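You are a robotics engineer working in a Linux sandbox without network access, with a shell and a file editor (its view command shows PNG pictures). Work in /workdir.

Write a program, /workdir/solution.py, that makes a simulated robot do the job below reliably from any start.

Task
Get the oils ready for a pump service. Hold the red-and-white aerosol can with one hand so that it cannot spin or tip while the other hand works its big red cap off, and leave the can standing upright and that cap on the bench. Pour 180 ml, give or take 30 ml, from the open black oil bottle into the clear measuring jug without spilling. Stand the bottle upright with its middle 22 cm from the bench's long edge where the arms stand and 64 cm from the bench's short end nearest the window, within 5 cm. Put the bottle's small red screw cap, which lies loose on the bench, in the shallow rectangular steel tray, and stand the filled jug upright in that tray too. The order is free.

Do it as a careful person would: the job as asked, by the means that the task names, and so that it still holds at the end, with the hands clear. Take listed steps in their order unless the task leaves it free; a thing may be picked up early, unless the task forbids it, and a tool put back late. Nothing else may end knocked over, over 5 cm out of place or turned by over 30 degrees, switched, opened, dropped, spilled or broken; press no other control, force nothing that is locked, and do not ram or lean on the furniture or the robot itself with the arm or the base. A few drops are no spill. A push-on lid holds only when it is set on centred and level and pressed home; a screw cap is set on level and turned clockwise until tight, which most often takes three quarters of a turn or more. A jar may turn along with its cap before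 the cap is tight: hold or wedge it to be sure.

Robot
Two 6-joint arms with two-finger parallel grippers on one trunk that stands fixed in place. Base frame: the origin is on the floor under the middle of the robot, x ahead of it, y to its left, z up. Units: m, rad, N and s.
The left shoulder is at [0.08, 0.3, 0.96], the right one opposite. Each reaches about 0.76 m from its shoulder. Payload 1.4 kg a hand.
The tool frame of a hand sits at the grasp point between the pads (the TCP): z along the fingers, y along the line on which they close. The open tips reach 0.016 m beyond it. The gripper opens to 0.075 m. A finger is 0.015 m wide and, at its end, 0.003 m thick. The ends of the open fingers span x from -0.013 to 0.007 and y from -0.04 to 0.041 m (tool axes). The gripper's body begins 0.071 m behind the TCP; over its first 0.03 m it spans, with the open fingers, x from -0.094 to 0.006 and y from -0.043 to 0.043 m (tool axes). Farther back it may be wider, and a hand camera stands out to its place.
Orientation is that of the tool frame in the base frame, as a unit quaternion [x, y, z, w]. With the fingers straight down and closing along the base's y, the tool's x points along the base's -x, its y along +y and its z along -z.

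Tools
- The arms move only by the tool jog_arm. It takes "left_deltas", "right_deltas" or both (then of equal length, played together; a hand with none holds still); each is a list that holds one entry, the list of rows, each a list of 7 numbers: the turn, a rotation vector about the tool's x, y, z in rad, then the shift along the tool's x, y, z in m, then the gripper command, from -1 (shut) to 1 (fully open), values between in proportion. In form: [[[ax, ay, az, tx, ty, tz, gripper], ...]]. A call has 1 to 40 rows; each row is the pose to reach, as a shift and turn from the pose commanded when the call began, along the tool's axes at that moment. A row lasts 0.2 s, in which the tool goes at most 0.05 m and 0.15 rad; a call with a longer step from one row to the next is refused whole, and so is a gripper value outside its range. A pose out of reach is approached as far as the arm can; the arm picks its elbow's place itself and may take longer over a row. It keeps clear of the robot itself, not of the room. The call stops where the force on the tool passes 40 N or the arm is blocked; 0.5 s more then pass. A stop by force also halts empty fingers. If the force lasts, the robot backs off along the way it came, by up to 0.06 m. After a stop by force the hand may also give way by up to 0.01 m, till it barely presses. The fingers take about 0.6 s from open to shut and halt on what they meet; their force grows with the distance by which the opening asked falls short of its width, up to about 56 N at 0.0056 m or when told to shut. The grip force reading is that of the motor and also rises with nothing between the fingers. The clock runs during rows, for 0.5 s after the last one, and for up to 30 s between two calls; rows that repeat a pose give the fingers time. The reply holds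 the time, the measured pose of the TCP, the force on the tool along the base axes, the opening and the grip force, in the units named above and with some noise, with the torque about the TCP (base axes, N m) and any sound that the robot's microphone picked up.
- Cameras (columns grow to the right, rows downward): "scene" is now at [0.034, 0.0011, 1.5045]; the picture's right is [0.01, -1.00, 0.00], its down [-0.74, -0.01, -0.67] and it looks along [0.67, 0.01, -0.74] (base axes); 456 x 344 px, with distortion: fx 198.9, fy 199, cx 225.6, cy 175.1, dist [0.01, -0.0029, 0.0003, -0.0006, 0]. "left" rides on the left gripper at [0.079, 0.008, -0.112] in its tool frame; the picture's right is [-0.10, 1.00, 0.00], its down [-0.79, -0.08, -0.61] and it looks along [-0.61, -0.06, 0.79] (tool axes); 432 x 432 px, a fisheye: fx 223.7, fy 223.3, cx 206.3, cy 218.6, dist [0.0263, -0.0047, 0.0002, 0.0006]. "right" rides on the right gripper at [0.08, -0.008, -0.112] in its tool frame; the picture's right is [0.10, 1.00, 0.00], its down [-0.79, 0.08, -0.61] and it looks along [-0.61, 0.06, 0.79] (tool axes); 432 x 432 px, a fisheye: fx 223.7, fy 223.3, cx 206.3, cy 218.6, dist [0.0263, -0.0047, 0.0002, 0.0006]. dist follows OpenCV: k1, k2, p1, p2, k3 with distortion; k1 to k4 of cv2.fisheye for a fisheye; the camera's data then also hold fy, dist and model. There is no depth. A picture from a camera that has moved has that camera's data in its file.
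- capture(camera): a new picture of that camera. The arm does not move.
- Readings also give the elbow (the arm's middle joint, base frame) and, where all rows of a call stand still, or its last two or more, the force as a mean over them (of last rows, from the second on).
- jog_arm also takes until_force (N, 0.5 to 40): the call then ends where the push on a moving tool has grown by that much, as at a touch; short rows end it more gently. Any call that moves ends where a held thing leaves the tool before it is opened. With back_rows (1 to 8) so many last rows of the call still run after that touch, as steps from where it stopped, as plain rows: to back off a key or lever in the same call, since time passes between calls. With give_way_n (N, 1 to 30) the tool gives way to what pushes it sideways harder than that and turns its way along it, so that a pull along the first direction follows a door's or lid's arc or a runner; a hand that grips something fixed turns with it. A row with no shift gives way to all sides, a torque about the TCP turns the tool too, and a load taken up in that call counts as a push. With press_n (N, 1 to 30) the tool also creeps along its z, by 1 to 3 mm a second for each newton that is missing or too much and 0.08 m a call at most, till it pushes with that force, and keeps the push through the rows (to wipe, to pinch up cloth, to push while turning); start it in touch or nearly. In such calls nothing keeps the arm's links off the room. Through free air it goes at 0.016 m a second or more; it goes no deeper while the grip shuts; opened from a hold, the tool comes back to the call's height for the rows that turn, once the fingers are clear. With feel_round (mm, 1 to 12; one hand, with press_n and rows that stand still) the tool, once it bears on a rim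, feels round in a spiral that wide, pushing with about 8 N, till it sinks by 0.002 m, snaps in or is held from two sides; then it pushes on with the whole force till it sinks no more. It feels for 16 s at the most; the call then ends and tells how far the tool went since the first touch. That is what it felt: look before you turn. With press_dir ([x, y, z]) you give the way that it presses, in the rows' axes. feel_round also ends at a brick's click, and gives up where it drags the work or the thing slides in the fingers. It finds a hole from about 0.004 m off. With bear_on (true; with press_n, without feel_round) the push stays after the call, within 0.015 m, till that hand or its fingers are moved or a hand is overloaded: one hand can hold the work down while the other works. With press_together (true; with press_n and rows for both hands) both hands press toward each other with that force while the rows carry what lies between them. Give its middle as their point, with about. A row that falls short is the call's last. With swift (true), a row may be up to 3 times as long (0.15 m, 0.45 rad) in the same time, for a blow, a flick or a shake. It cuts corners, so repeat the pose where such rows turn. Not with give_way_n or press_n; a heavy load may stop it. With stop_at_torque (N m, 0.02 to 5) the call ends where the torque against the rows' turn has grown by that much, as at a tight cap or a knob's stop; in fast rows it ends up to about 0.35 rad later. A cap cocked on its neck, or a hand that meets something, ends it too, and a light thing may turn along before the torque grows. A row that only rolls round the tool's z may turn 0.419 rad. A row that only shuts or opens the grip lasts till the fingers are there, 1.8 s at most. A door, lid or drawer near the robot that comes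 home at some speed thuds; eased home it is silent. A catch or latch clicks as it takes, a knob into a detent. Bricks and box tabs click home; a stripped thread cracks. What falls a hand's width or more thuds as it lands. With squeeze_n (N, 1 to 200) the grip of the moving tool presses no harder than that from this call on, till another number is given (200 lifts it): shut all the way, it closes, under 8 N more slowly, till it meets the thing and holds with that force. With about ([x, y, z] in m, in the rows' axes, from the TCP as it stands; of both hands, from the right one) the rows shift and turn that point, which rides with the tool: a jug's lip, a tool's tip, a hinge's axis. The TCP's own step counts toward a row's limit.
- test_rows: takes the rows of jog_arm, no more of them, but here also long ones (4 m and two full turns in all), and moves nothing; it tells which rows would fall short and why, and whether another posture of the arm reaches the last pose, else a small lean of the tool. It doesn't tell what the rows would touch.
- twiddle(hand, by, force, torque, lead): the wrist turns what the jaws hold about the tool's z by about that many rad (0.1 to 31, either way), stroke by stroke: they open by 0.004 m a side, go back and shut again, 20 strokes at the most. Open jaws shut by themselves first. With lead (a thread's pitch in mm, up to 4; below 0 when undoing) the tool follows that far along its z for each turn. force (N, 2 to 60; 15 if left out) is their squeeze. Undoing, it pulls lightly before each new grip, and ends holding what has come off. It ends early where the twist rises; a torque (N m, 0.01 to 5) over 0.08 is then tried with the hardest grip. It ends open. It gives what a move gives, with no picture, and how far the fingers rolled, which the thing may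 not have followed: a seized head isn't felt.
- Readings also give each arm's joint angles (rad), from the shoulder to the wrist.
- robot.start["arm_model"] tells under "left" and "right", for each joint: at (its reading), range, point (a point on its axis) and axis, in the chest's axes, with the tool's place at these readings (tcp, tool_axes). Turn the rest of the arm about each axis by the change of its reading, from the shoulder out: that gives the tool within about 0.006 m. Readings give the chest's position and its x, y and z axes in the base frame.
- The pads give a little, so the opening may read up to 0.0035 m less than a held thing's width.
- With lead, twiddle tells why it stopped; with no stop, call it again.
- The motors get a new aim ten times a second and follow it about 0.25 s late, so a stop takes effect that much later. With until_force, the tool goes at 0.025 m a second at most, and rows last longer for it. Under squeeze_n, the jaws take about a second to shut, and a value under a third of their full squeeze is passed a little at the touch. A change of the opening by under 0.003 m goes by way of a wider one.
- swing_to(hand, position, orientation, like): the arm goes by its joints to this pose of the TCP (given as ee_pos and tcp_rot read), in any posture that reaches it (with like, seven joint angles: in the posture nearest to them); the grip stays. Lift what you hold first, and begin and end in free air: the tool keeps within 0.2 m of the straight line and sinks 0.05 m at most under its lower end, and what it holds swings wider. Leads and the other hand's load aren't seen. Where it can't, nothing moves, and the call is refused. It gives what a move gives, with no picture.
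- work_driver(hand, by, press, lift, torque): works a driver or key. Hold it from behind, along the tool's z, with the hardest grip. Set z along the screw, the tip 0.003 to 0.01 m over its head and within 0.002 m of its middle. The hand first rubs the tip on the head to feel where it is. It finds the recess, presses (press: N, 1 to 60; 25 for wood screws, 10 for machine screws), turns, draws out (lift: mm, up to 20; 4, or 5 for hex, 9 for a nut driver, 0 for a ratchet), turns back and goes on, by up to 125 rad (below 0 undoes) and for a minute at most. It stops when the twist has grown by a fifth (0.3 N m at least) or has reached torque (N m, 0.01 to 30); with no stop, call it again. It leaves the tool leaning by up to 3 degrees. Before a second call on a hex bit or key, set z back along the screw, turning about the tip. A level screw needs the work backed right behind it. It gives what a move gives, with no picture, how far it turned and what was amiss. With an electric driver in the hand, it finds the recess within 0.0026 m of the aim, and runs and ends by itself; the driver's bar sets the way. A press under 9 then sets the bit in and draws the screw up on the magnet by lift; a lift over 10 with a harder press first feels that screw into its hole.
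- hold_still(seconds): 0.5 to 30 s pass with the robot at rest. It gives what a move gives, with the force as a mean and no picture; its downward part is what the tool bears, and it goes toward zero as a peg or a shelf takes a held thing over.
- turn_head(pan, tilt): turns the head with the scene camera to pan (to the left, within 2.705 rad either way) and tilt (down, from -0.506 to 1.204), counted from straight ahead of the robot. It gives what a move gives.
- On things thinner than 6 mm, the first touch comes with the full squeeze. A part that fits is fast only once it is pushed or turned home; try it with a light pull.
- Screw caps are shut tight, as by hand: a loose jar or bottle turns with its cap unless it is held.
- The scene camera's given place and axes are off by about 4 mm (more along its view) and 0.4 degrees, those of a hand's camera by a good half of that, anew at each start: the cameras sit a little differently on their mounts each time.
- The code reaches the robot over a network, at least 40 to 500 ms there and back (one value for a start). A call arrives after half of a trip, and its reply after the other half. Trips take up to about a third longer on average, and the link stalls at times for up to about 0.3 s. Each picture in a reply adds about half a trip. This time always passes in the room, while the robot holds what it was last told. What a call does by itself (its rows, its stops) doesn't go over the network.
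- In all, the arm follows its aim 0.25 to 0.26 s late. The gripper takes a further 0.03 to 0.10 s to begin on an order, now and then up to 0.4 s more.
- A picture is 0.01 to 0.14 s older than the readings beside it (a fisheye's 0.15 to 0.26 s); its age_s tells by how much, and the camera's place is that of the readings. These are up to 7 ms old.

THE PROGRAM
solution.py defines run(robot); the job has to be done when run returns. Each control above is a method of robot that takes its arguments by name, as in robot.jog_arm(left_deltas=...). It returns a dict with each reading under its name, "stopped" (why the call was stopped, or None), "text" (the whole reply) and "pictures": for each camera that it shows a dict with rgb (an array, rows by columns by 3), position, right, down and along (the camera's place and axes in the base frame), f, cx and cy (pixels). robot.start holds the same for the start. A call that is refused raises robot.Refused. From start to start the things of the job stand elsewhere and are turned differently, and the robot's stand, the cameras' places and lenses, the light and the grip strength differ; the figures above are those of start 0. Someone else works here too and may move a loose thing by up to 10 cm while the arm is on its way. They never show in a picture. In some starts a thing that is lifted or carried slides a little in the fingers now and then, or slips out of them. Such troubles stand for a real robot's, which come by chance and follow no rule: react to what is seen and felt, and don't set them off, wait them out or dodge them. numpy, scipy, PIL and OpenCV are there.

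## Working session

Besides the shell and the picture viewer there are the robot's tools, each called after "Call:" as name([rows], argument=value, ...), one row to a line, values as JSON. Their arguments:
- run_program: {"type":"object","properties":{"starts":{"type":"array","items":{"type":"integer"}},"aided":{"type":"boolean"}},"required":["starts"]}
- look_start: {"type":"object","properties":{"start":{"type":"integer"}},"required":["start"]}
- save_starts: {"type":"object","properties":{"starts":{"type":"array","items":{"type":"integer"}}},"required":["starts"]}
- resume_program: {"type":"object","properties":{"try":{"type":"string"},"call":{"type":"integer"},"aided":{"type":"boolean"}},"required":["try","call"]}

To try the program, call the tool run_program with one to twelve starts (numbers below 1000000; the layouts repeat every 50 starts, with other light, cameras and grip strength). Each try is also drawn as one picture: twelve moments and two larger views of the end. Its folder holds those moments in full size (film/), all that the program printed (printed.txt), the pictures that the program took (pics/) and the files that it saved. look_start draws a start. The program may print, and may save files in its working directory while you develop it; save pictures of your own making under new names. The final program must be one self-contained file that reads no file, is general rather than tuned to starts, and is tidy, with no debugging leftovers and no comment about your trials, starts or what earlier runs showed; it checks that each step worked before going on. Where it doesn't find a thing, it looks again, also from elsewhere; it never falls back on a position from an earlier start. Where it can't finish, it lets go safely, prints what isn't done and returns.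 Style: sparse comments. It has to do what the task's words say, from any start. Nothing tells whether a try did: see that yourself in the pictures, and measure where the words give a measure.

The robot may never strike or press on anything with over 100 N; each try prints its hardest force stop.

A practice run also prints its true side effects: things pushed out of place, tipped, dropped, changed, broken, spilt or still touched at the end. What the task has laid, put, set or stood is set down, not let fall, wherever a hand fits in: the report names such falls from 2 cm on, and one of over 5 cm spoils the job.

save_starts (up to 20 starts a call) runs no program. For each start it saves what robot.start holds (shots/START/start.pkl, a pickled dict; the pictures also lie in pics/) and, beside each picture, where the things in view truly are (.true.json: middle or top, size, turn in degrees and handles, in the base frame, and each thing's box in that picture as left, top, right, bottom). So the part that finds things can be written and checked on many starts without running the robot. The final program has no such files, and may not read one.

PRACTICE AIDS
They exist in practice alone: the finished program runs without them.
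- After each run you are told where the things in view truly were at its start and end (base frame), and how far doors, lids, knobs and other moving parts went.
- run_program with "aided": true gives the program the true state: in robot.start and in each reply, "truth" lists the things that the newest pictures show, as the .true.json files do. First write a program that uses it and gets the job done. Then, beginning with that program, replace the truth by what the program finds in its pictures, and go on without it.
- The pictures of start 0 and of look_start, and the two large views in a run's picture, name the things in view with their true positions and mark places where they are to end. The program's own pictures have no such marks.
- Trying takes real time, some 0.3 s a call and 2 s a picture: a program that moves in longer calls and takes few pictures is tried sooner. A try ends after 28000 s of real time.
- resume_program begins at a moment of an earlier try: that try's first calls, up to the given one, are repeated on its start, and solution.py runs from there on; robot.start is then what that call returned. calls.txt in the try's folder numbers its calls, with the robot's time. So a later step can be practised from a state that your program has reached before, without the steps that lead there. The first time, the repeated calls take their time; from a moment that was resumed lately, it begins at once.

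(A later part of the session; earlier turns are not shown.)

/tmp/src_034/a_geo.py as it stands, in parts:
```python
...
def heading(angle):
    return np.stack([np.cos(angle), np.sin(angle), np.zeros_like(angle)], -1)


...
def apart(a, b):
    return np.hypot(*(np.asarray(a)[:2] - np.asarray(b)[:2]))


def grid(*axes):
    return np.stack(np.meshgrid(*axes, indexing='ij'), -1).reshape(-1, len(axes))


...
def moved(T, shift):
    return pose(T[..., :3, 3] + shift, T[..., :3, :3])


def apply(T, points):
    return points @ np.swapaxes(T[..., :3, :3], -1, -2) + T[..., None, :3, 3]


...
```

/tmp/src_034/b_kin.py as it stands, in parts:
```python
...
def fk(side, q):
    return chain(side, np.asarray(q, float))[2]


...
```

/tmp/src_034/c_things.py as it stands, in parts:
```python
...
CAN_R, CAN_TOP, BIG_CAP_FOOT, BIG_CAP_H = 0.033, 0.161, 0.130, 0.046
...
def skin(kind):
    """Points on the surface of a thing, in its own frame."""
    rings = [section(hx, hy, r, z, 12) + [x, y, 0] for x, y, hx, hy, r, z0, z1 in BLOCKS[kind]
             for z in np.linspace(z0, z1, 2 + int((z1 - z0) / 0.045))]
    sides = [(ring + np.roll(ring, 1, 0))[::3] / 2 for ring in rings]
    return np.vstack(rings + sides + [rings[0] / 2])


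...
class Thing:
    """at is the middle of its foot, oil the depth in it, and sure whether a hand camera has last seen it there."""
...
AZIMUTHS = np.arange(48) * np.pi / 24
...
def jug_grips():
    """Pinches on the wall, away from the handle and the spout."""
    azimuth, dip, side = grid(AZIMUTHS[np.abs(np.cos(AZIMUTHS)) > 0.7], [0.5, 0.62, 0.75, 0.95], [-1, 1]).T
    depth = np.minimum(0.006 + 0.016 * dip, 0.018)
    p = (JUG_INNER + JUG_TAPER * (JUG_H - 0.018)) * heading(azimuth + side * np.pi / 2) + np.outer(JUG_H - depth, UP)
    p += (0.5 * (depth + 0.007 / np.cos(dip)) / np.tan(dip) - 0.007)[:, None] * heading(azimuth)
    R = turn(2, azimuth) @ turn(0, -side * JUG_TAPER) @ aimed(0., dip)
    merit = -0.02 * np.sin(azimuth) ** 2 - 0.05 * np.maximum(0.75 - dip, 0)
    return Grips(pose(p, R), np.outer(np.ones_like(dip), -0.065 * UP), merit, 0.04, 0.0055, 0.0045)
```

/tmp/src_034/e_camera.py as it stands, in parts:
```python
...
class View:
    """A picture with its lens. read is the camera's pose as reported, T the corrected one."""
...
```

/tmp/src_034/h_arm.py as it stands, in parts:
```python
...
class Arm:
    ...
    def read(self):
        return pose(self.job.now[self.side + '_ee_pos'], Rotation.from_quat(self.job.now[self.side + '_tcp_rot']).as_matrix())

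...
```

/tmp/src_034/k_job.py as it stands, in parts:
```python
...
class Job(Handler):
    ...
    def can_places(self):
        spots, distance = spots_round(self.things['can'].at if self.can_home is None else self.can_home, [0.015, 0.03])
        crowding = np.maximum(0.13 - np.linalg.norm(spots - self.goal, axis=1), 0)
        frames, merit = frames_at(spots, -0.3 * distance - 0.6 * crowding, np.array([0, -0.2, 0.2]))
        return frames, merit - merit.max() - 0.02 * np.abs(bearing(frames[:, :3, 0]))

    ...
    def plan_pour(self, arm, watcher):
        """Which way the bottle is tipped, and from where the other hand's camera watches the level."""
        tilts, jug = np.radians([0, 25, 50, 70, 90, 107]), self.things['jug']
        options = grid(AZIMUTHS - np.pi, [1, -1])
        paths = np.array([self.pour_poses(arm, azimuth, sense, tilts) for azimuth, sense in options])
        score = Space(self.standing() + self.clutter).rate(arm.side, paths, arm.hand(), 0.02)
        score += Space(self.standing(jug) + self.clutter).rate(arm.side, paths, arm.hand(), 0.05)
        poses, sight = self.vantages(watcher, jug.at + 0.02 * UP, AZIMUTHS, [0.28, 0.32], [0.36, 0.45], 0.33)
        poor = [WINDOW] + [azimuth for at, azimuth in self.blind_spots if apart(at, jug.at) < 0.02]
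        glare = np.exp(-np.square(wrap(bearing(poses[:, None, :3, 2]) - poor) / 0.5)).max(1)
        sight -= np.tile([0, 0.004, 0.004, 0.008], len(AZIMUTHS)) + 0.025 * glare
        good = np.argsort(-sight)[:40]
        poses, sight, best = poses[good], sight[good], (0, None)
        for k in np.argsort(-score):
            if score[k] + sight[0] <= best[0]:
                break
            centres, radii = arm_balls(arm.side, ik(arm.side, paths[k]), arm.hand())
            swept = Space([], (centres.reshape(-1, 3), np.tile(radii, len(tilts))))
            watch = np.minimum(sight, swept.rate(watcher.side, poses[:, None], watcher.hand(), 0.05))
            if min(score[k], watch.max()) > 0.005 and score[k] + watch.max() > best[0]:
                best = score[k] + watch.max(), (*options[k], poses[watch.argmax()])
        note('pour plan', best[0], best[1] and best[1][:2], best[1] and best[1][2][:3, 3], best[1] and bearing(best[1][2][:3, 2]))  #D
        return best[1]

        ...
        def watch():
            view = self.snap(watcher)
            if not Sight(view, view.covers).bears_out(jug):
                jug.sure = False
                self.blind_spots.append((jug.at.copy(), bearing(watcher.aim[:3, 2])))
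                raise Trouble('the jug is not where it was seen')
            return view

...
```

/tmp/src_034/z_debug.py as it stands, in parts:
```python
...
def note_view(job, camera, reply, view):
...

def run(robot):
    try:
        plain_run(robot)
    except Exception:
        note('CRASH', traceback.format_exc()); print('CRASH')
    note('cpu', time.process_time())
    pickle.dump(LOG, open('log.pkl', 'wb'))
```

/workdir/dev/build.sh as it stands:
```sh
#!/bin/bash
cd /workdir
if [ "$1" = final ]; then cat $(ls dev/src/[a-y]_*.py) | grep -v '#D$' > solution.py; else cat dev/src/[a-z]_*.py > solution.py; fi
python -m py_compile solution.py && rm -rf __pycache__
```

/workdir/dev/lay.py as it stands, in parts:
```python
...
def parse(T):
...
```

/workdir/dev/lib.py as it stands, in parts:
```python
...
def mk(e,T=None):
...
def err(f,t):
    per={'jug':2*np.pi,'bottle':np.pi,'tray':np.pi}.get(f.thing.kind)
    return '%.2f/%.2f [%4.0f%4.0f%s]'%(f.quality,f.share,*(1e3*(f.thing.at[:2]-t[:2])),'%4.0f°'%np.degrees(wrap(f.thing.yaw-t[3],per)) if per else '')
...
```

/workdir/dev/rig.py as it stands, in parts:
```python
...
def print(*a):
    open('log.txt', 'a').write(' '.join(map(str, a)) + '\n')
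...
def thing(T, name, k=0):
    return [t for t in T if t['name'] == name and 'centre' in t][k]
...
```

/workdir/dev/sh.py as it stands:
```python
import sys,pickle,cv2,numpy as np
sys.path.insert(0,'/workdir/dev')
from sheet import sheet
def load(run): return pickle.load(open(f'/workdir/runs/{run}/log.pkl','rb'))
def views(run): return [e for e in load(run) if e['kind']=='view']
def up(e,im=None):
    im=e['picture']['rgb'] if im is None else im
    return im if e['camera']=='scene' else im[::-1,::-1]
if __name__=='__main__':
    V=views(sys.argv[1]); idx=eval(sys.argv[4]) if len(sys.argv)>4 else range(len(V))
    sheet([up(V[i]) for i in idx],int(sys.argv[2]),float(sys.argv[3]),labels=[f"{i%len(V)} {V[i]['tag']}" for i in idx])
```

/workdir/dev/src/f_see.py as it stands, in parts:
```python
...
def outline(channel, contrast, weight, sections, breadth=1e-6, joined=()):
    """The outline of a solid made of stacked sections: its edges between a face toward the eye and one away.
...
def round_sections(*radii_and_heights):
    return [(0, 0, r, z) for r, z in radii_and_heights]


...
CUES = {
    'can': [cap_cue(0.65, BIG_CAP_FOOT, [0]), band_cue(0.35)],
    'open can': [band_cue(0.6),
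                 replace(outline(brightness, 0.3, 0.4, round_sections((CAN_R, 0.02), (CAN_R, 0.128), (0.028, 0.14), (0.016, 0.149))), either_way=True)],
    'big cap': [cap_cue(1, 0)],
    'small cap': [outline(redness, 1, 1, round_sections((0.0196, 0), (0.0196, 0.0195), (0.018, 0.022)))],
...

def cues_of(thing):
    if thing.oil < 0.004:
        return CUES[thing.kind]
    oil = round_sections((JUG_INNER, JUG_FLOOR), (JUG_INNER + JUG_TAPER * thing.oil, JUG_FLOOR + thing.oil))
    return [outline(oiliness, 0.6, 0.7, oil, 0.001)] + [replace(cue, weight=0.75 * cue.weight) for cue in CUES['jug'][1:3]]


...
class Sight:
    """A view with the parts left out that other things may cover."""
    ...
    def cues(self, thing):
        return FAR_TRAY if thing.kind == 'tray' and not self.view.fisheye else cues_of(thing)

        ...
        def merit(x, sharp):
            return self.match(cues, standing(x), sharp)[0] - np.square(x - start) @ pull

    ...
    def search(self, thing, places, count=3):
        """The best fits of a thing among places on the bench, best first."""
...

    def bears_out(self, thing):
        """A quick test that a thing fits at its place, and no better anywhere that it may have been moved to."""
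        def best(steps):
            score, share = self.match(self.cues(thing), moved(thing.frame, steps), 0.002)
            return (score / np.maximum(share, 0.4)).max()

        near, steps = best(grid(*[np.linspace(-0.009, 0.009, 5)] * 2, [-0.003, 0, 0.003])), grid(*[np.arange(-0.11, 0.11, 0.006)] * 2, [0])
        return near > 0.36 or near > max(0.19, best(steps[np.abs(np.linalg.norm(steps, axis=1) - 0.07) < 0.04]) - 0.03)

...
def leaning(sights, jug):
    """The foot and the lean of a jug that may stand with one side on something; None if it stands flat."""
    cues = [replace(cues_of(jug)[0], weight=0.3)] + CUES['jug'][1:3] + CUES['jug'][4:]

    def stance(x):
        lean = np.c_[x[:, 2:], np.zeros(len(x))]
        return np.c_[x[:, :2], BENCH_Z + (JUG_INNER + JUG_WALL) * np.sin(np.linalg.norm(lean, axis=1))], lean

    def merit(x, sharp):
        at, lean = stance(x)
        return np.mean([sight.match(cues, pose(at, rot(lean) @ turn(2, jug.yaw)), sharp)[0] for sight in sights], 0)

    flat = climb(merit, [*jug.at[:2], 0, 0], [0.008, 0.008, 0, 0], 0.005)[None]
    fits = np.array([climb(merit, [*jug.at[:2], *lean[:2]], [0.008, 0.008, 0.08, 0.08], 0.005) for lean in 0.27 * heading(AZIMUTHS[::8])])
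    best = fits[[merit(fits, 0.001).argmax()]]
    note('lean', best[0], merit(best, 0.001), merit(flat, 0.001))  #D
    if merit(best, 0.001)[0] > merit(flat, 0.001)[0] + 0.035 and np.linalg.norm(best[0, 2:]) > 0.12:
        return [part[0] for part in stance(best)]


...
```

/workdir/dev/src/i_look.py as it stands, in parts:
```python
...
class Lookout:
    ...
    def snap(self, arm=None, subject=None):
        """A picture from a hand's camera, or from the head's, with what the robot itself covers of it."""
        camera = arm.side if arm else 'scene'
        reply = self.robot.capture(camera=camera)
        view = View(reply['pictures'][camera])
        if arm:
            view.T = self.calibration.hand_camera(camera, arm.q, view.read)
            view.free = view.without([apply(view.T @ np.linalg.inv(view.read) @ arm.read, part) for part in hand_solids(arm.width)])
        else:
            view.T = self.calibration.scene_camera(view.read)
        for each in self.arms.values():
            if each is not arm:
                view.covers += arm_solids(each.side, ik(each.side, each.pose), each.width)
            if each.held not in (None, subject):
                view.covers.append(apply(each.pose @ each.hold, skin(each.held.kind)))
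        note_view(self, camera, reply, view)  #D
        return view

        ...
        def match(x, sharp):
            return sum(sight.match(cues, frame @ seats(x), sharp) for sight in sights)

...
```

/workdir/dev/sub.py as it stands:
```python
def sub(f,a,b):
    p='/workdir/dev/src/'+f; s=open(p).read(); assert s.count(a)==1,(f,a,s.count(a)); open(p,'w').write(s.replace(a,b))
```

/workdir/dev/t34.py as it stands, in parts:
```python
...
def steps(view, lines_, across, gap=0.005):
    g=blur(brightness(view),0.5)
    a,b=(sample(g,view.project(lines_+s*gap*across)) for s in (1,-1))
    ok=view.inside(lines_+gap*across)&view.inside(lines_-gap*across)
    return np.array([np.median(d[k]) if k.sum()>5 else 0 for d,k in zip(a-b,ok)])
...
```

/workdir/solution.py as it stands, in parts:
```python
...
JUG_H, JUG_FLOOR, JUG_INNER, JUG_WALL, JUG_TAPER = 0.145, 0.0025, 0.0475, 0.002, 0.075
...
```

```bash
cd /workdir; export OMP_NUM_THREADS=1 OPENBLAS_NUM_THREADS=1; dev/build.sh; for r in 37 38 39 81 62 68; do echo "# $r"; grep -E '^(HOOK|lean|TROUBLE|STOP|HEARD [^p]|NOT FOUND|CRASH|RESTS|review .|closed jug|==)' runs/035_start$r/log.txt | cut -c1-125 | uniq -c | head -42 | sed 's/^ *1 //' | tr '\n' '|' | sed 's/|==/\n==/g; s/TROUBLE/T:/g; s/(attempt/(/g'; echo; done
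```

```text
# 37
== stow_cap
== uncap|T: no room to pull the cap on the bench yet ( uncap take_can)
== fill_jug|HOOK shift|closed jug 0.0045
== stand_bottle
== stow_jug|closed jug 0.004|HOOK rim 0.022|T: hook ( stow_jug)|      2 HEARD thud
== uncap|      2 review jug:missing|NOT FOUND jug|      4 review jug:missing|NOT FOUND jug|      4 review jug:missing
== stow_jug|      2 review jug:missing|NOT FOUND jug|lean [345.5 206.4 -430.1 -13.7] [34.0] [21.6]|      5 review jug:missing|NOT FOUND jug|T: the jug was not found ( stow_jug stow_jug stow pick clear_doubts)
== stow_jug|      3 review jug:missing|NOT FOUND jug|T: the jug was not found ( stow_jug stow_jug stow pick clear_doubts)
== stow_jug|      3 review jug:missing|NOT FOUND jug|T: the jug was not found ( stow_jug stow_jug stow pick clear_doubts)
== stow_jug|      5 review jug:missing|NOT FOUND jug|T: the jug was not found ( stow_jug stow_jug stow pick clear_doubts)
== stow_jug|      5 review jug:missing|NOT FOUND jug|T: the jug was not found ( stow_jug stow_jug stow pick clear_doubts)|review jug:missing|
# 38
== stow_cap
== uncap|T: no room to pull the cap on the bench yet ( uncap take_can)
== fill_jug|HOOK shift|closed jug 0.0039
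== stand_bottle
== stow_jug|T: the hand met something at the jug ( stow_jug pick reach)
== uncap
== stow_jug|closed jug 0.0042|HOOK rim -0.038|T: hook ( stow_jug)
== stow_jug|review jug:moved|lean [470.4 233.9 18.0 4.4] [209.4] [200.4]|
# 39
== stow_cap
== uncap
== fill_jug|HOOK shift|closed jug 0.0069|T: the jug is not where it was seen ( fill_jug fill_jug pour fill gauge watch)
== fill_jug|T: the jug is not where it was seen ( fill_jug fill_jug pour watch)
== fill_jug|T: no room to take the jug ( fill_jug fill_jug pour line_up shift_jug pick)
== fill_jug|T: no room to take the jug ( fill_jug fill_jug pour line_up shift_jug pick)
== fill_jug|T: no room to take the jug ( fill_jug fill_jug pour line_up shift_jug pick)
== fill_jug|T: no room to take the jug ( fill_jug fill_jug pour line_up shift_jug pick)
== stand_bottle
== stow_jug|closed jug 0.0067|HOOK rim 0.032|T: hook ( stow_jug)
== stow_jug|review jug:moved|lean [527.8 192.2 30.0 -0.7] [262.0] [251.4]|closed jug 0.007|
# 81
== stow_cap
== uncap
== fill_jug|HOOK shift|closed jug 0.0063
== stand_bottle
== stow_jug|closed jug 0.0075|HOOK rim 0.04|T: hook ( stow_jug)
== stow_jug|NOT FOUND jug|lean [626.8 352.6 8.1 222.2] [222.0] [142.7]|closed jug 0.0102|T: the fingers missed the jug ( stow_jug stow_jug stow pick lift)
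== stow_jug|NOT FOUND jug|lean [626.5 351.5 7.9 224.5] [215.9] [146.7]|closed jug 0.01|T: the fingers missed the jug ( stow_jug stow_jug stow pick lift)
== stow_jug|lean [627.2 350.0 10.8 223.1] [197.1] [130.0]|closed jug 0.0098|
# 62
== stow_cap
== uncap|T: no room to pull the cap on the bench yet ( uncap take_can)
== fill_jug|HOOK shift|closed jug 0.0075|T: the bottle has slid in the fingers ( fill_jug fill_jug pour line_up check_hold)
== fill_jug
== stand_bottle
== stow_jug|closed jug 0.0062|HOOK rim -0.028|T: hook ( stow_jug)
== uncap|review small cap:missing
== stow_jug|lean [369.0 291.3 -142.1 250.2] [262.2] [123.3]|closed jug 0.0068|
# 68
== stow_cap
== uncap
== fill_jug|HOOK shift|closed jug 0.0059|STOP stopped in row 2 (right hand): the held thing left the tool; the commanded pose is now the measured one clock: 396.7|T: the right arm was stopped: stopped in row 2 (right hand): the held thing left the tool; the commanded pose is now the
== fill_jug|T: the jug is not where it was seen ( fill_jug fill_jug pour fill gauge watch)
== fill_jug|T: the jug is not where it was seen ( fill_jug fill_jug pour fill gauge watch)
== fill_jug|      5 review jug:missing
== stand_bottle
== stow_jug|closed jug 0.0045|HOOK rim 0.022|T: hook ( stow_jug)
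== stow_jug|      3 review big cap:missing|review jug:moved big cap:moved|lean [666.8 280.5 363.5 395.7] [54.0] [17.3]|review big cap:missing|T: no room to take the jug ( stow_jug stow_jug stow pick)
== stow_jug|review jug:missing|review jug:moved|lean [572.7 310.6 138.5 262.0] [221.6] [120.1]|review big cap:missing|closed jug 0.0078|STOP stopped in row 11 (left hand): the held thing left the tool; the commanded pose is now the measured one clock: 1096.3|T: the left arm was stopped: stopped in row 11 (left hand): the held thing left the tool; the commanded pose is now the 
== stow_jug|review jug:missing big cap:moved|review jug:missing|NOT FOUND jug|lean [518.9 304.8 -268.9 166.4] [62.9] [49.8]|      3 review jug:missing|NOT FOUND jug|      2 review jug:missing|NOT FOUND jug|T: the jug was not found ( stow_jug stow_jug stow pick clear_doubts)|
```

```bash
cd /workdir; export OMP_NUM_THREADS=1 OPENBLAS_NUM_THREADS=1; for r in 39 68; do grep -v '   ~' runs/035_start$r/log.txt | grep -B4 'gauge watch\|pour watch' | cut -c1-130; grep '^pour plan' runs/035_start$r/log.txt | head -5; done; grep -v '   ~' runs/035_start68/log.txt | awk '/== fill_jug/{n++} n==4' | grep -E '^   jug|^view.*(review|watch)|overlook' | head -24 | cut -c1-110
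```

```text
view 76 scene check_hold.reseat (bottle [-1.9 1.4 -1.4] tilt 72)
view 77 left check_hold.reseat (bottle [-1.9 1.4 -1.4] tilt 72)
spot bottle [-0.3 3.0 5.2 0.0 0.0] 0.18/0.76 0.09/0.37 [269.5 270.2 269.5 59.4 59.0]
view 78 left gauge.watch (bottle [-4.8 4.0 -5.2] tilt 76)
TROUBLE the jug is not where it was seen (attempt fill_jug fill_jug pour fill gauge watch)
--
   big cap 0.53/1.00<5 -0 0> shift [-1.2 2.2 0.0] trust 0.5
view 83 scene line_up.review (bottle [0.4 4.1 -11.8] tilt 1)
review
view 84 left pour.watch (bottle [0.5 3.3 -12.4] tilt 1)
TROUBLE the jug is not where it was seen (attempt fill_jug fill_jug pour watch)
pour plan 0.08739 (0.9163 -1) [447.6 203.7 903.1] -1.702
pour plan 0.06879 (0.7854 -1) [445.1 210.9 903.1] -1.702
pour plan 0 None None None
pour plan 0 None None None
pour plan 0 None None None
view 108 left gauge.watch (bottle [-11.5 2.9 -1.7] tilt 91)
gauge 2.75 5.75 10.56 3.1927514
pour 542 91 0
view 109 left gauge.watch (bottle [-11.7 2.9 -1.6] tilt 92)
TROUBLE the jug is not where it was seen (attempt fill_jug fill_jug pour fill gauge watch)
--
view 126 left gauge.watch (bottle [-9.4 2.4 -0.7] tilt 80)
gauge 5.25 11 28.12 45.65519
pour 621.8 80 41.13
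view 127 left gauge.watch (bottle [-10.4 3.4 0.2] tilt 80)
TROUBLE the jug is not where it was seen (attempt fill_jug fill_jug pour fill gauge watch)
pour plan 0.1047 (1.571 1) [338.5 180.3 889.0] -0.9163
pour plan 0.1043 (1.571 1) [277.6 21.8 917.3] 0.3927
pour plan 0.09979 (1.571 1) [277.7 123.7 917.3] -0.2618
pour plan 0.09986 (1.571 1) [277.6 124.1 917.3] -0.2618
pour plan 0.09984 (1.571 1) [277.3 124.3 917.3] -0.2618
overlook 0 0.27 0.8
view 128 left seen.review (bottle [-0.0 4.0 5.3] tilt 1)
   jug 0.20/0.99<5 -4 1 -3d> shift [5.1 1.1 0.0] trust 1
overlook -1.3 0.32 0.65
view 129 left seen.review (bottle [-0.4 4.0 5.4] tilt 1)
   jug 0.31/1.00<5 1 1 -3d> shift [5.2 6.3 0.0] trust 1
overlook -0.2618 0.27 0.8
view 132 left line_up.review (bottle [-0.3 1.5 -2.4] tilt 0)
   jug 0.21/1.00<5 -1 1 -3d> shift [-0.6 -1.9 0.0] trust 1
view 133 scene line_up.review (bottle [-0.3 1.5 -2.4] tilt 0)
overlook 0 0.27 0.8
view 134 left seen.review (bottle [-0.0 1.0 -2.3] tilt 0)
   jug 0.19/1.00<5 -0 1 -3d> shift [-0.5 -1.7 0.0] trust 1
overlook -1.3 0.32 0.65
view 135 left seen.review (bottle [0.1 1.5 -2.2] tilt 0)
   jug 0.34/1.00<5 2 1 -3d> shift [-0.1 0.4 0.0] trust 1
overlook 0.1382 0.27 0.8
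view 138 left line_up.review (bottle [0.1 2.7 -5.3] tilt 1)
   jug 0.20/1.00<4 -2 1 1d> shift [-1.0 -3.9 0.0] trust 1
view 139 scene line_up.review (bottle [0.1 2.7 -5.3] tilt 1)
overlook 0 0.27 0.8
view 140 left seen.review (bottle [0.3 2.7 -5.3] tilt 1)
   jug 0.20/1.00<5 -1 1 1d> shift [0.1 -2.2 0.0] trust 1
overlook -1.3 0.32 0.65
```

```bash
cd /workdir; export OMP_NUM_THREADS=1 OPENBLAS_NUM_THREADS=1; python dev/ov.py 035_start39 3 0.85 "[78,82,84]" things; cp v/a.png /tmp/a1.png; python dev/ov.py 035_start68 3 0.85 "[109,127,128]" things; python -c "
import cv2,numpy as np
a,b=cv2.imread('/tmp/a1.png'),cv2.imread('v/a.png'); cv2.imwrite('v/a.png',np.vstack([a,b]))"; cat dev/jugchk.py
```

```text
exec(open('/workdir/dev/lib.py').read())
for run in sys.argv[1:]:
    V=views(run); out=[]; n=0; dts=[]
    for i,e in enumerate(V[:150]):
        if e['camera']!='left' or not(e['tag'] in('fill.gauge','pour.gauge','gauge.watch') or e['tag']=='check_hold.reseat' and e['arms']['right']['held']=='bottle'): continue
        n+=1
        if n>50: continue
        v=mk(e); kind,at,yaw,oil=e['things']['jug']; jug=Thing('jug',at,yaw,oil)
        a=e['arms']['right']; v.covers.append(apply(fk('right',a['q'])@a['hold'],skin('bottle')))
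        t0=time.process_time(); s=Sight(v,v.covers); ok=s.bears_out(jug); dts.append(time.process_time()-t0)
        out.append(('.' if dts[-1]<.12 else 'o') if ok else 'X')
    print(run[4:],'%.2f %.2f'%(min(dts,default=0),max(dts,default=0)),''.join(out),flush=True)
```

View /workdir/v/a.png

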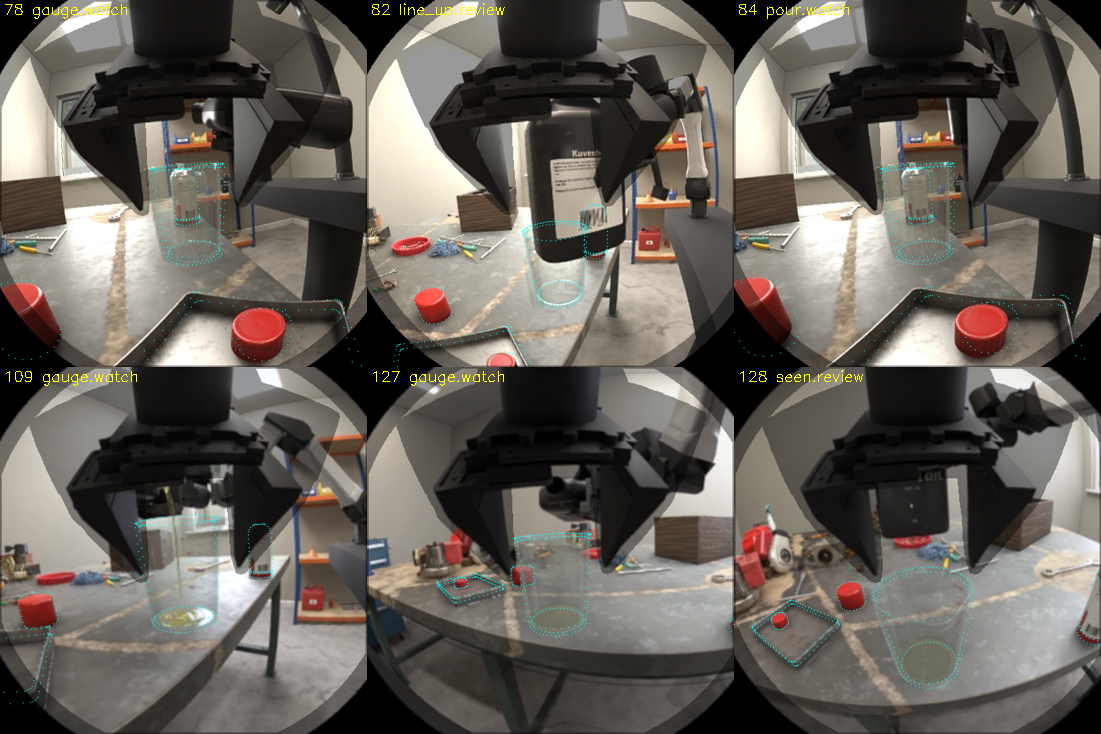

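```bash
cd /workdir; export OMP_NUM_THREADS=1 OPENBLAS_NUM_THREADS=1; cat > dev/jugchk2.py <<'EOF'
exec(open('/workdir/dev/lib.py').read())
import pickle
rng=np.random.default_rng(0); rows=[]
NEAR=grid(*[np.linspace(-0.009, 0.009, 5)] * 2, [-0.003, 0, 0.003]); steps=grid(*[np.arange(-0.11, 0.11, 0.006)] * 2, [0]); FAR=steps[np.abs(np.linalg.norm(steps, axis=1) - 0.07) < 0.04]
for run in sys.argv[2:]:
    run=run.split('/')[-1]; V=views(run); W=[(i,e) for i,e in enumerate(V) if e['tag'] in('pour.watch','gauge.watch')]
    for n,(i,e) in enumerate(W):
        kind,at,yaw,oil=e['things']['jug']
        if not (n<2 or 0<oil<.009 or n%5==0 or (n+2<len(W) and oil==0 and W[n+2][1]['things']['jug'][3]>0) or n==len(W)-1 or W[n+1][1]['tag']=='pour.watch'): continue
        v=mk(e); a=e['arms']['right']; v.covers.append(apply(fk('right',a['q'])@a['hold'],skin('bottle'))); s=Sight(v,v.covers)
        def best(jug,st):
            score,share=s.match(s.cues(jug),moved(jug.frame,st),.002); return (score/np.maximum(share,.4)).max()
        off=rng.uniform(.04,.1)*heading(rng.uniform(0,6.28)); r=[]
        for p in (at,at+off):
            js=[Thing('jug',p,yaw,0),Thing('jug',p,yaw,max(oil,.004))]
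            r+=[best(j,NEAR) for j in js]+[best(j,FAR) for j in js]
        rows.append((run,i,oil,apart(at,e['truth']['jug']),*r))
pickle.dump(rows,open(sys.argv[1],'wb'))
EOF
time (python dev/jugchk2.py /tmp/r1.pkl runs/035_* runs/033_* & python dev/jugchk2.py /tmp/r2.pkl runs/034_* runs/032_start{3,4,6,7,8,10}; wait); cat > /tmp/an.py <<'EOF'
import pickle,numpy as np
R=pickle.load(open('/tmp/r1.pkl','rb'))+pickle.load(open('/tmp/r2.pkl','rb')); R=[r for r in R if r[3]<.02]
A=np.array([r[2:] for r in R]); oil=A[:,0]; T,M=A[:,2:6],A[:,6:10]; print(len(R))
def cur(X):
    n=np.where(oil<.004,X[:,0],X[:,1]); f=np.where(oil<.004,X[:,2],X[:,3]); return n,f
def both(X):
    return np.where(oil<.01,X[:,:2].max(1),X[:,1]),np.where(oil<.01,X[:,2:].max(1),X[:,3])
for name,fn in (('cur',cur),('both',both)):
    (n,f),(mn,mf)=fn(T),fn(M)
    print(name,'true near',np.percentile(n,[0,1,5,50]).round(2),'near-far',np.percentile(n-f,[0,1,5,50]).round(2),'| moved near',np.percentile(mn,[50,95,99,100]).round(2),'near-far',np.percentile(mn-mf,[50,95,99,100]).round(2))
    for lo,mg in ((.19,.03),(.15,.03),(.12,.03),(.15,.05),(.12,.06)):
        ok=lambda n,f:(n>.36)|(n>np.maximum(lo,f-mg)); print('  ',lo,mg,'false alarms',(~ok(n,f)).sum(),'missed',ok(mn,mf).sum())
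n,f=both(T)
for k in np.argsort(np.minimum(n-.17,n-f+.03))[:8]: print(R[k][0],R[k][1],round(oil[k]*1e3,1),T[k].round(2))
EOF
python /tmp/an.py
```

```text
394
cur true near [0.18 0.19 0.26 0.48] near-far [-0.11 -0.01  0.07  0.28] | moved near [0.1  0.17 0.22 0.26] near-far [-0.35 -0.13 -0.08 -0.04]
   0.19 0.03 false alarms 4 missed 0
   0.15 0.03 false alarms 3 missed 0
   0.12 0.03 false alarms 3 missed 0
   0.15 0.05 false alarms 1 missed 1
   0.12 0.06 false alarms 1 missed 1
both true near [0.19 0.24 0.33 0.51] near-far [-0.06 -0.01  0.11  0.3 ] | moved near [0.12 0.19 0.23 0.3 ] near-far [-0.36 -0.15 -0.1  -0.06]
   0.19 0.03 false alarms 4 missed 0
   0.15 0.03 false alarms 4 missed 0
   0.12 0.03 false alarms 4 missed 0
   0.15 0.05 false alarms 1 missed 0
   0.12 0.06 false alarms 1 missed 0
035_start68 109 0.0 [0.21 0.26 0.32 0.14]
035_start39 78 0.0 [0.21 0.09 0.26 0.24]
035_start39 84 0.0 [0.19 0.08 0.23 0.24]
035_start39 71 0.0 [0.2  0.09 0.23 0.24]
034_start34 60 0.0 [0.27 0.09 0.27 0.1 ]
034_start34 78 0.0 [0.25 0.18 0.24 0.12]
034_start34 71 0.0 [0.29 0.07 0.29 0.11]
034_start34 67 0.0 [0.31 0.06 0.3  0.09]
real	1m41.235s
user	3m5.283s
sys	0m2.988s
```

```bash
cd /workdir; export OMP_NUM_THREADS=1 OPENBLAS_NUM_THREADS=1; cat > /tmp/e4.py <<'EOF'
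import sys; sys.path.insert(0,'dev')
from sub import sub
sub('f_see.py','''    def bears_out(self, thing):
        """A quick test that a thing fits at its place, and no better anywhere that it may have been moved to."""
        def best(steps):
            score, share = self.match(self.cues(thing), moved(thing.frame, steps), 0.002)
            return (score / np.maximum(share, 0.4)).max()
''','''    def bears_out(self, jug):
        """A quick test that the jug fits at its place, and not much better anywhere that it may have been moved to."""
        looks = [replace(jug, oil=max(jug.oil, 0.004))] + [replace(jug, oil=0)] * int(jug.oil < 0.01)

        def best(steps):
            fits = (self.match(cues_of(look), moved(jug.frame, steps), 0.002) for look in looks)
            return max((score / np.maximum(share, 0.4)).max() for score, share in fits)
''')
sub('f_see.py','near > max(0.19, best(steps[np.abs(np.linalg.norm(steps, axis=1) - 0.07) < 0.04]) - 0.03)','near > max(0.15, best(steps[np.abs(np.linalg.norm(steps, axis=1) - 0.07) < 0.04]) - 0.075)')
sub('f_see.py','''if merit(best, 0.001)[0] > merit(flat, 0.001)[0] + 0.035 and np.linalg.norm(best[0, 2:]) > 0.12:''','''if merit(best, 0.001)[0] > max(merit(flat, 0.001)[0] + 0.035, 0.12) and 0.12 < np.linalg.norm(best[0, 2:]) < 0.5:''')
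sub('c_things.py','merit, 0.04, 0.0055, 0.0045)','merit, 0.04, 0.007, 0.006)')
sub('k_job.py','''        crowding = np.maximum(0.13''','''        inside = spots[:, 0] >= min(spots[0, 0], self.edge + CAN_R + 0.01)
        spots, distance = spots[inside], distance[inside]
        crowding = np.maximum(0.13''')
sub('k_job.py','''        sight -= np.tile([0, 0.004, 0.004, 0.008], len(AZIMUTHS)) + 0.025 * glare
        good = np.argsort(-sight)[:40]
        poses, sight, best = poses[good], sight[good], (0, None)
        for k in np.argsort(-score):
            if score[k] + sight[0] <= best[0]:
                break
''','''        flaws = np.tile([0, 0.004, 0.004, 0.008], len(AZIMUTHS)) + 0.025 * glare
        good = np.argsort(flaws - sight)[:40]
        poses, sight, flaws, best = poses[good], sight[good], flaws[good], (-0.1, None)
        for k in np.argsort(-score):
            if score[k] < 0.005 or score[k] + sight[0] - flaws[0] <= best[0]:
                break
''')
sub('k_job.py','''            if min(score[k], watch.max()) > 0.005 and score[k] + watch.max() > best[0]:
''','''            watch = np.where(watch > 0.008, watch - flaws, -1)
            if score[k] + watch.max() > best[0]:
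''')
EOF
python /tmp/e4.py; grep -B14 'the hand met something' runs/035_start38/log.txt | grep -E '~|^   jug|TROU' | cut -c1-170 | tail -9
cat > /tmp/t.py <<'EOF'
exec(open('/workdir/dev/lib.py').read())
V=views('035_start68')
for i in (128,129,132,134,135,138,140):
    e=V[i]; jug=Thing(*e['things']['jug']); v=mk(e); s=Sight(v,v.covers); out=[]
    c=cues_of(jug)
    for cues in (c,CUES['jug'],[replace(x,weight=.5*x.weight) for x in c+CUES['jug']]):
        s.cues=lambda t:cues; f=s.search(jug,jug.at+grid(*[np.arange(-.02,.021,.004)]*2,[0]),2)[0]; g=grid(*[np.arange(-.12,.121,.004)]*2,[0]); far=s.search(jug,jug.at+g[np.linalg.norm(g,axis=1)>.04],2)[0]
        out.append(err(f,e['truth']['jug'])+' far %.2f'%far.quality)
    print(i,'%.1f'%(1e3*jug.oil),*out,sep=' | ')
EOF
python /tmp/t.py
```

```text
   ~ l reach.slide 405.6 [492.2 38.6 947.0] e [-1.8 1.7 -10.8 0.9 1.3 0.1] F (6 -2.2 1.4) w 0.04  
   ~ l settle.wait 406.6 [489.8 40.3 939.8] e [0.6 -0.0 -3.5 0.5 0.6 0.1] F (-6.9 2 -3.3) w 0.04  
   ~ l settle.wait 407.6 [490.7 40.1 940.8] e [-0.3 0.2 -4.6 0.6 0.7 -0.0] F (-5.1 1.4 -1.7) w 0.04  
   ~ l settle.wait 408.6 [491.7 39.8 939.1] e [-1.3 0.5 -2.9 0.0 0.4 -0.1] F (-5.9 2.8 -2) w 0.04  
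   ~ l reach.wait 409.4 [491.7 39.8 939.1] e [-1.3 0.5 -2.9 0.0 0.5 0.1] F (-5.9 2.5 -1.7) w 0.04  
   jug 0.36/0.98<-11 -2 1 3d> shift [-1.5 3.4 0.0] trust 1
   ~ l reach.slide 412.1 [492.0 42.2 911.4] e [-3.1 1.5 -4.4 -0.2 0.1 -0.0] F (2 -1.6 2.4) w 0.04  
   ~ l settle.wait 413.1 [485.7 45.2 897.1] e [3.2 -1.5 9.9 -0.8 -1.2 -0.1] F (3.5 -1.4 -0.6) w 0.04  
TROUBLE the hand met something at the jug (attempt stow_jug pick reach)
128 | 5.8 | 0.15/0.99 [   5  -4  -3°] far 0.06 | 0.30/0.99 [  -1  -2  -3°] far 0.14 | 0.19/0.99 [  -1  -2  -3°] far 0.09
129 | 5.8 | 0.24/1.00 [   5   1  -3°] far 0.10 | 0.37/1.00 [   5  -0  -3°] far 0.20 | 0.30/1.00 [   5   0  -3°] far 0.09
132 | 5.8 | 0.16/1.00 [   5  -1  -3°] far 0.07 | 0.26/1.00 [  -1  -3  -3°] far 0.19 | 0.20/1.00 [   5   1  -3°] far 0.12
134 | 5.8 | 0.14/1.00 [   4  -4  -3°] far 0.06 | 0.32/1.00 [  -1  -3  -3°] far 0.15 | 0.21/1.00 [  -0  -4  -3°] far 0.07
135 | 5.8 | 0.26/1.00 [   5   2  -3°] far 0.10 | 0.34/1.00 [   5   1  -3°] far 0.24 | 0.30/1.00 [   5   1  -3°] far 0.09
138 | 5.8 | 0.15/1.00 [   4  -2   1°] far 0.05 | 0.34/1.00 [  -0  -5   1°] far 0.21 | 0.22/1.00 [  -0  -5   1°] far 0.12
140 | 5.8 | 0.15/1.00 [   5  -1   1°] far 0.05 | 0.32/1.00 [   0  -2   1°] far 0.14 | 0.20/1.00 [   1  -3   1°] far 0.13
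```

```bash
cd /workdir; export OMP_NUM_THREADS=1 OPENBLAS_NUM_THREADS=1; cat > /tmp/e5.py <<'EOF'
import sys; sys.path.insert(0,'dev')
from sub import sub
sub('f_see.py','''def cues_of(thing):
    if thing.oil < 0.004:
        return CUES[thing.kind]
    oil = round_sections((JUG_INNER, JUG_FLOOR), (JUG_INNER + JUG_TAPER * thing.oil, JUG_FLOOR + thing.oil))
    return [outline(oiliness, 0.6, 0.7, oil, 0.001)] + [replace(cue, weight=0.75 * cue.weight) for cue in CUES['jug'][1:3]]
''','''def filled_jug_cues(depth):
    oil = round_sections((JUG_INNER, JUG_FLOOR), (JUG_INNER + JUG_TAPER * depth, JUG_FLOOR + max(depth, 0.004)))
    return [outline(oiliness, 0.6, 0.7, oil, 0.001)] + [replace(cue, weight=0.75 * cue.weight) for cue in CUES['jug'][1:3]]


def cues_of(thing):
    return filled_jug_cues(thing.oil) if thing.oil > 0.009 else CUES[thing.kind]
''')
sub('f_see.py','''        looks = [replace(jug, oil=max(jug.oil, 0.004))] + [replace(jug, oil=0)] * int(jug.oil < 0.01)
''','''        looks = [filled_jug_cues(jug.oil)] + [CUES['jug']] * int(jug.oil < 0.01)
''')
sub('f_see.py','self.match(cues_of(look), moved(jug.frame, steps), 0.002) for look in looks','self.match(cues, moved(jug.frame, steps), 0.002) for cues in looks')
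sub('f_see.py','[replace(cues_of(jug)[0], weight=0.3)]','[replace(filled_jug_cues(jug.oil)[0], weight=0.3)]')
sub('i_look.py','''        reply = self.robot.capture(camera=camera)
        view = View(reply['pictures'][camera])
''','''        view = View(self.robot.capture(camera=camera)['pictures'][camera])
''')
sub('i_look.py','note_view(self, camera, reply, view)','note_view(self, camera, LAST[0], view)')
sub('z_debug.py','''def run(robot):
    try:
''','''LAST = [None]
class Spy:
    def __init__(self, robot): self.robot = robot
    def __getattr__(self, name): return getattr(self.robot, name)
    def capture(self, camera):
        LAST[0] = self.robot.capture(camera=camera); return LAST[0]


def run(robot):
    robot = Spy(robot)
    try:
''')
EOF
python /tmp/e5.py; dev/build.sh final; python -m pyflakes solution.py 2>&1 | head; cat dev/src/e_camera.py dev/src/f_reg.py | grep -v '#D$'; python - <<'EOF'
import ast,re
src=open('/workdir/solution.py').read(); t=ast.parse(src)
names=[n.name for n in ast.walk(t) if isinstance(n,(ast.FunctionDef,ast.ClassDef))]+[x.id for n in t.body if isinstance(n,ast.Assign) for y in n.targets for x in ast.walk(y) if isinstance(x,ast.Name)]+[a.asname or a.name for n in t.body if isinstance(n,(ast.Import,ast.ImportFrom)) for a in n.names]
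print('unused',[n for n in names if len(re.findall(r'\b'+n+r'\b',src))<2 and not n.startswith('__')])
print(len(src.splitlines()), max(map(len,src.splitlines())), sum(len(l)>140 for l in src.splitlines()))
EOF
```

```text
python3.13: No module named pyflakes
# ---------------------------------------------------------------- cameras

def blur(image, sigma):
    return cv2.GaussianBlur(image, (0, 0), sigma)


def masked_blur(image, mask, sigma):
    return blur(image * mask, sigma) / (blur(mask, sigma) + 1e-4)


def sample(image, uv, mode=cv2.INTER_LINEAR):
    flat = np.asarray(uv, np.float32).reshape(-1, 2)
    rows = np.resize(flat, (len(flat) // 1024 + 1, 1024, 2))
    values = cv2.remap(image, rows, None, mode, borderMode=cv2.BORDER_REPLICATE).reshape((-1,) + image.shape[2:])
    return values[:len(flat)].reshape(uv.shape[:-1] + image.shape[2:])


class View:
    """A picture with its lens. read is the camera's pose as reported, T the corrected one."""

    def __init__(self, picture):
        self.rgb = picture['rgb'].astype(np.float32)
        u, _, vt = np.linalg.svd(np.array([picture['right'], picture['down'], picture['along']], float).T)
        self.read = self.T = pose(picture['position'], u @ vt)
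        self.f = np.float32([picture['f'], picture.get('fy', picture['f'])])
        self.c = np.float32([picture['cx'], picture['cy']])
        self.k = np.float32(picture['dist'])
        self.fisheye = picture['model'] == 'fisheye'
        lit = np.ones(self.rgb.shape[:2], bool)
        self.free = lit.astype(np.float32)
        if self.fisheye:
            lit = np.linalg.norm(self.pixels - self.c, axis=-1) < 1.07 * self.f[0]
        self.free, self.covers = np.pad(lit[2:-2, 2:-2], 2).astype(np.float32), []

    @property
    def eye(self):
        return self.T[:3, 3]

    @property
    def pixels(self):
        return np.stack(np.meshgrid(*map(np.arange, self.free.shape[::-1])), -1)

    def stretch(self, a):
        k = self.k
        return 1 + a * (k[0] + a * (k[1] + a * (k[2] + a * k[3] if self.fisheye else k[4])))

    def project(self, points, T=None):
        T = self.T if T is None else T
        return self.lens((points - T[:3, 3]) @ T[:3, :3])

    def lens(self, X):
        r = np.hypot(X[..., 0], X[..., 1]) + 1e-12
        angle = np.arctan2(r, X[..., 2])
        if not self.fisheye:
            angle = np.tan(np.minimum(angle, 1.15))
        return X[..., :2] * (angle * self.stretch(angle ** 2) / r)[..., None] * self.f + self.c

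    def rays(self, uv):
        """Unit directions in the camera's axes."""
        m = (uv - self.c) / self.f
        angle = r = np.hypot(m[..., 0], m[..., 1]) + 1e-12
        for _ in range(5):
            angle = r / self.stretch(angle ** 2)
        if not self.fisheye:
            angle = np.arctan(angle)
        return np.concatenate([m * (np.sin(angle) / r)[..., None], np.cos(angle)[..., None]], -1)

    def inside(self, points):
        return sample(self.free, self.project(points)) > 0.99

    def without(self, solids):
        """The free part of the picture, less what these convex clouds of points cover."""
        free = self.free.copy()
        for points in solids:
            local = (points - self.eye) @ self.T[:3, :3]
            local = local[local[:, 2] > 0.01]
            if len(local) > 2:
                hull = cv2.convexHull(np.float32(local[:, :2] / local[:, 2:]))[:, 0]
                rim = np.linspace(hull, np.roll(hull, -1, 0), 8, axis=1).reshape(-1, 2)
                corners = np.rint(self.lens(np.c_[rim, np.ones(len(rim))])).astype(np.int32)
                cv2.fillPoly(free, [corners], 0)
                cv2.polylines(free, [corners], True, 0, 9 if self.fisheye else 4)
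        return free


# ---------------------------------------------------------------- calibration on the bench's texture

RES = 0.0025
PLANE = np.stack(np.meshgrid(np.arange(0.15, 1.2, RES), np.arange(-1.05, 0.9, RES), [BENCH_Z], indexing='ij'), -1)[:, :, 0]


def log_grey(rgb):
    return np.log(rgb.mean(-1) + 8)


def texture(image, ok, fine, wide):
    mask = ok.astype(np.float32)
    detail = masked_blur(image, mask, fine) - masked_blur(image, mask, wide)
    return mask * detail / np.sqrt(masked_blur(detail ** 2, mask, wide) + 0.015 ** 2)


def align_roughly(view, bench, known, reach=14, half=11):
    """Turns a hand camera's pose until patches of its picture match the map of the bench."""
    h, w = view.free.shape
    uv = view.pixels[::2, ::2] + 0.5
    local = view.rays(uv)
    rays = local @ view.T[:3, :3].T
    hits = view.eye + rays * ((BENCH_Z - view.eye[2]) / np.minimum(rays[..., 2:], -1e-3))
    cells = ((hits - PLANE[0, 0]) / RES)[..., [1, 0]]
    ok = (sample(known.astype(np.float32), cells) > 0.9) & (rays[..., 2] < -0.15)
    free = view.free[::2, ::2] > 0
    expected = texture(sample(blur(bench, 1), cells), ok, 0.8, 4)
    seen = np.pad(texture(cv2.resize(log_grey(view.rgb), (w // 2, h // 2), interpolation=cv2.INTER_AREA), free, 0.8, 4), reach)
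    matches, at = [], []
    for i, j in itertools.product(range(half, h // 2 - half, 10), range(half, w // 2 - half, 10)):
        patch = np.s_[i - half:i + half + 1, j - half:j + half + 1]
        if ok[patch].mean() > 0.6 and free[patch].mean() > 0.5:
            match = cv2.matchTemplate(seen[i - half:i + half + 1 + 2 * reach, j - half:j + half + 1 + 2 * reach], expected[patch], cv2.TM_CCORR)
            matches.append(cv2.dilate(np.maximum(match, 0) ** 2, np.ones((3, 3))))
            at.append((i, j))
    if len(at) < 4:
        return view.T
    rows, columns = np.array(at).T
    steps = np.radians(np.arange(-10, 10.1, 0.67))
    turns = grid(steps, steps, steps[::2])
    turns = rot(turns[np.linalg.norm(turns, axis=1) < 0.18])
    shift = np.rint((view.project(local[rows, columns] @ turns, np.eye(4)) - uv[rows, columns]) / 2).astype(int) + reach
    within = np.clip(shift, 0, 2 * reach)
    score = (np.array(matches)[np.arange(len(at)), within[..., 1], within[..., 0]] * (within == shift).all(-1)).sum(1)
    return view.T @ pose([0, 0, 0], turns[score.argmax()])


def align(view, T, bench, known, scene_eye):
    """The hand camera's pose that best matches the map, its information, and how it hangs on the scene camera's pose."""
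    def usable(points, T):
        near = np.linalg.norm((points - T[:3, 3])[..., :2], axis=-1) < 4.5 * (T[2, 3] - BENCH_Z)
        return near & (sample(view.free, view.project(points, T)) > 0.99)

    rows, columns = np.nonzero(known[::4, ::4] & usable(PLANE[::4, ::4], T))
    if len(rows) < 50:
        return None
    box = np.s_[max(4 * rows.min() - 8, 0):4 * rows.max() + 8, max(4 * columns.min() - 8, 0):4 * columns.max() + 8]
    points, grey = PLANE[box], blur(log_grey(view.rgb), 0.6)
    prior = np.diag([0.008 ** -2] * 3 + [0.06 ** -2] * 3)

    def jacobian(slope, rays):
        g = np.c_[slope, -(slope * rays[:, :2]).sum(1) / rays[:, 2]]
        return np.hstack([g, np.cross(rays, g)])

    for fine, wide in [(3.5, 12)] * 4 + [(2, 7)] * 4 + [(1.3, 5)] * 4:
        ok = known[box] & usable(points, T)
        a, b = texture(bench[box], ok, 0.8 * fine, wide), texture(sample(grey, view.project(points, T)), ok, fine, wide)
        match = blur(a * b, 2 * wide) / np.sqrt(blur(a * a, 2 * wide) * blur(b * b, 2 * wide) + 1e-4)
        weight = np.clip(match, 0.05, 0.9) ** 2
        weight = weight / (1 - weight) * cv2.erode(ok.astype(np.uint8), np.ones((5, 5)))
        use = weight > 0.02
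        if use.sum() < 100:
            return None
        slope, rays, residual = np.stack(np.gradient((a + b) / 2, RES), -1)[use], points[use] - T[:3, 3], (b - a)[use]
        far = ((rays ** 2).sum(1) / rays[:, 2] / 0.5) ** 2
        J = jacobian(slope, rays)
        weighted = J.T * (weight[use] / (1 + (residual / 0.7) ** 2) / (1 + far) / (30 * fine ** 2))
        information = weighted @ J
        T = nudged(T, np.linalg.solve(information + prior, 1.3 * weighted @ residual - prior @ offset(view.T, T)))
    if (match[ok] > 0.6).mean() < 0.2:
        return None
    return T, information, np.linalg.solve(information + 0.01 * prior, weighted @ jacobian(slope, points[use] - scene_eye))


class Calibration:
    """Each arm's joint offsets and each camera's mounting error, fitted to aligned hand pictures."""
    SIGMA = np.r_[np.tile(np.r_[0.02, 0.02, 0.03, 0.05, 0.03, 0.04, [0.002] * 3, [0.003] * 3], 2), [0.002] * 3, [0.002] * 3]
    NOISE = np.diag([0.0015 ** 2] * 3 + [0.004 ** 2] * 3)

    def __init__(self):
        self.x, self.looks = np.zeros(30), []

    def offsets(self, side):
        return self.x[12 * SIDES.index(side):][:6]

    def count(self, side):
        return sum(look[0] == side for look in self.looks)

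    def correct(self, side, q, T):
        return fk(side, q + self.offsets(side)) @ np.linalg.inv(fk(side, q)) @ T

    def hand_camera(self, side, q, T):
        mount = self.x[12 * SIDES.index(side) + 6:][:6]
        return self.correct(side, q, T) @ pose(mount[:3], rot(mount[3:]))

    def scene_camera(self, T):
        return T @ pose(self.x[24:27], rot(self.x[27:]))

    def add(self, side, q, read, found, information, coupling):
        weight = np.linalg.inv(np.linalg.inv(information + np.eye(6)) + self.NOISE)
        self.looks.append((side, q, read, found, weight, coupling, self.x[24:].copy()))
        for _ in range(4):
            normal, pull = np.diag(self.SIGMA ** -2), -self.x / self.SIGMA ** 2
            for side, q, read, found, weight, coupling, scene_then in self.looks:
                T = self.hand_camera(side, q, read)
                places, axes, _ = chain(side, q + self.offsets(side))
                J, k = np.zeros((6, 30)), 12 * SIDES.index(side)
                J[:, k:k + 6] = np.vstack([np.cross(axes, T[:3, 3] - places).T, axes.T])
                J[:, k + 6:k + 12] = np.kron(np.eye(2), T[:3, :3])
                J[:, 24:] = -coupling
                residual = offset(T, found) + coupling @ (self.x[24:] - scene_then)
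                weight = weight / (1 + residual @ weight @ residual / 40)
                normal += J.T @ weight @ J
                pull += J.T @ weight @ residual
            self.x = self.x + np.linalg.solve(normal, pull)

unused ['run']
2122 167 24
```

```bash
cd /workdir; export OMP_NUM_THREADS=1 OPENBLAS_NUM_THREADS=1; python dev/fake.py "[0,4,14,39]" a q 2>&1 | tail -4; dev/build.sh; tail -3 solution.py; cp -r dev/src /tmp/src_036
```

```text
  File "/workdir/dev/fake.py", line 62, in <module>
    open('log.txt','w'); TRUTH.clear(); LOG.clear(); DIPS.clear(); t=time.time(); r=Fake(n%50); MOVE[:]=[n]*(n>=50); W.update(left=0,right=0); out=[]
                         ^^^^^
NameError: name 'TRUTH' is not defined. Did you mean: 'MOUTH'?
        note('CRASH', traceback.format_exc()); print('CRASH')
    note('cpu', time.process_time())
    pickle.dump(LOG, open('log.pkl', 'wb'))
```

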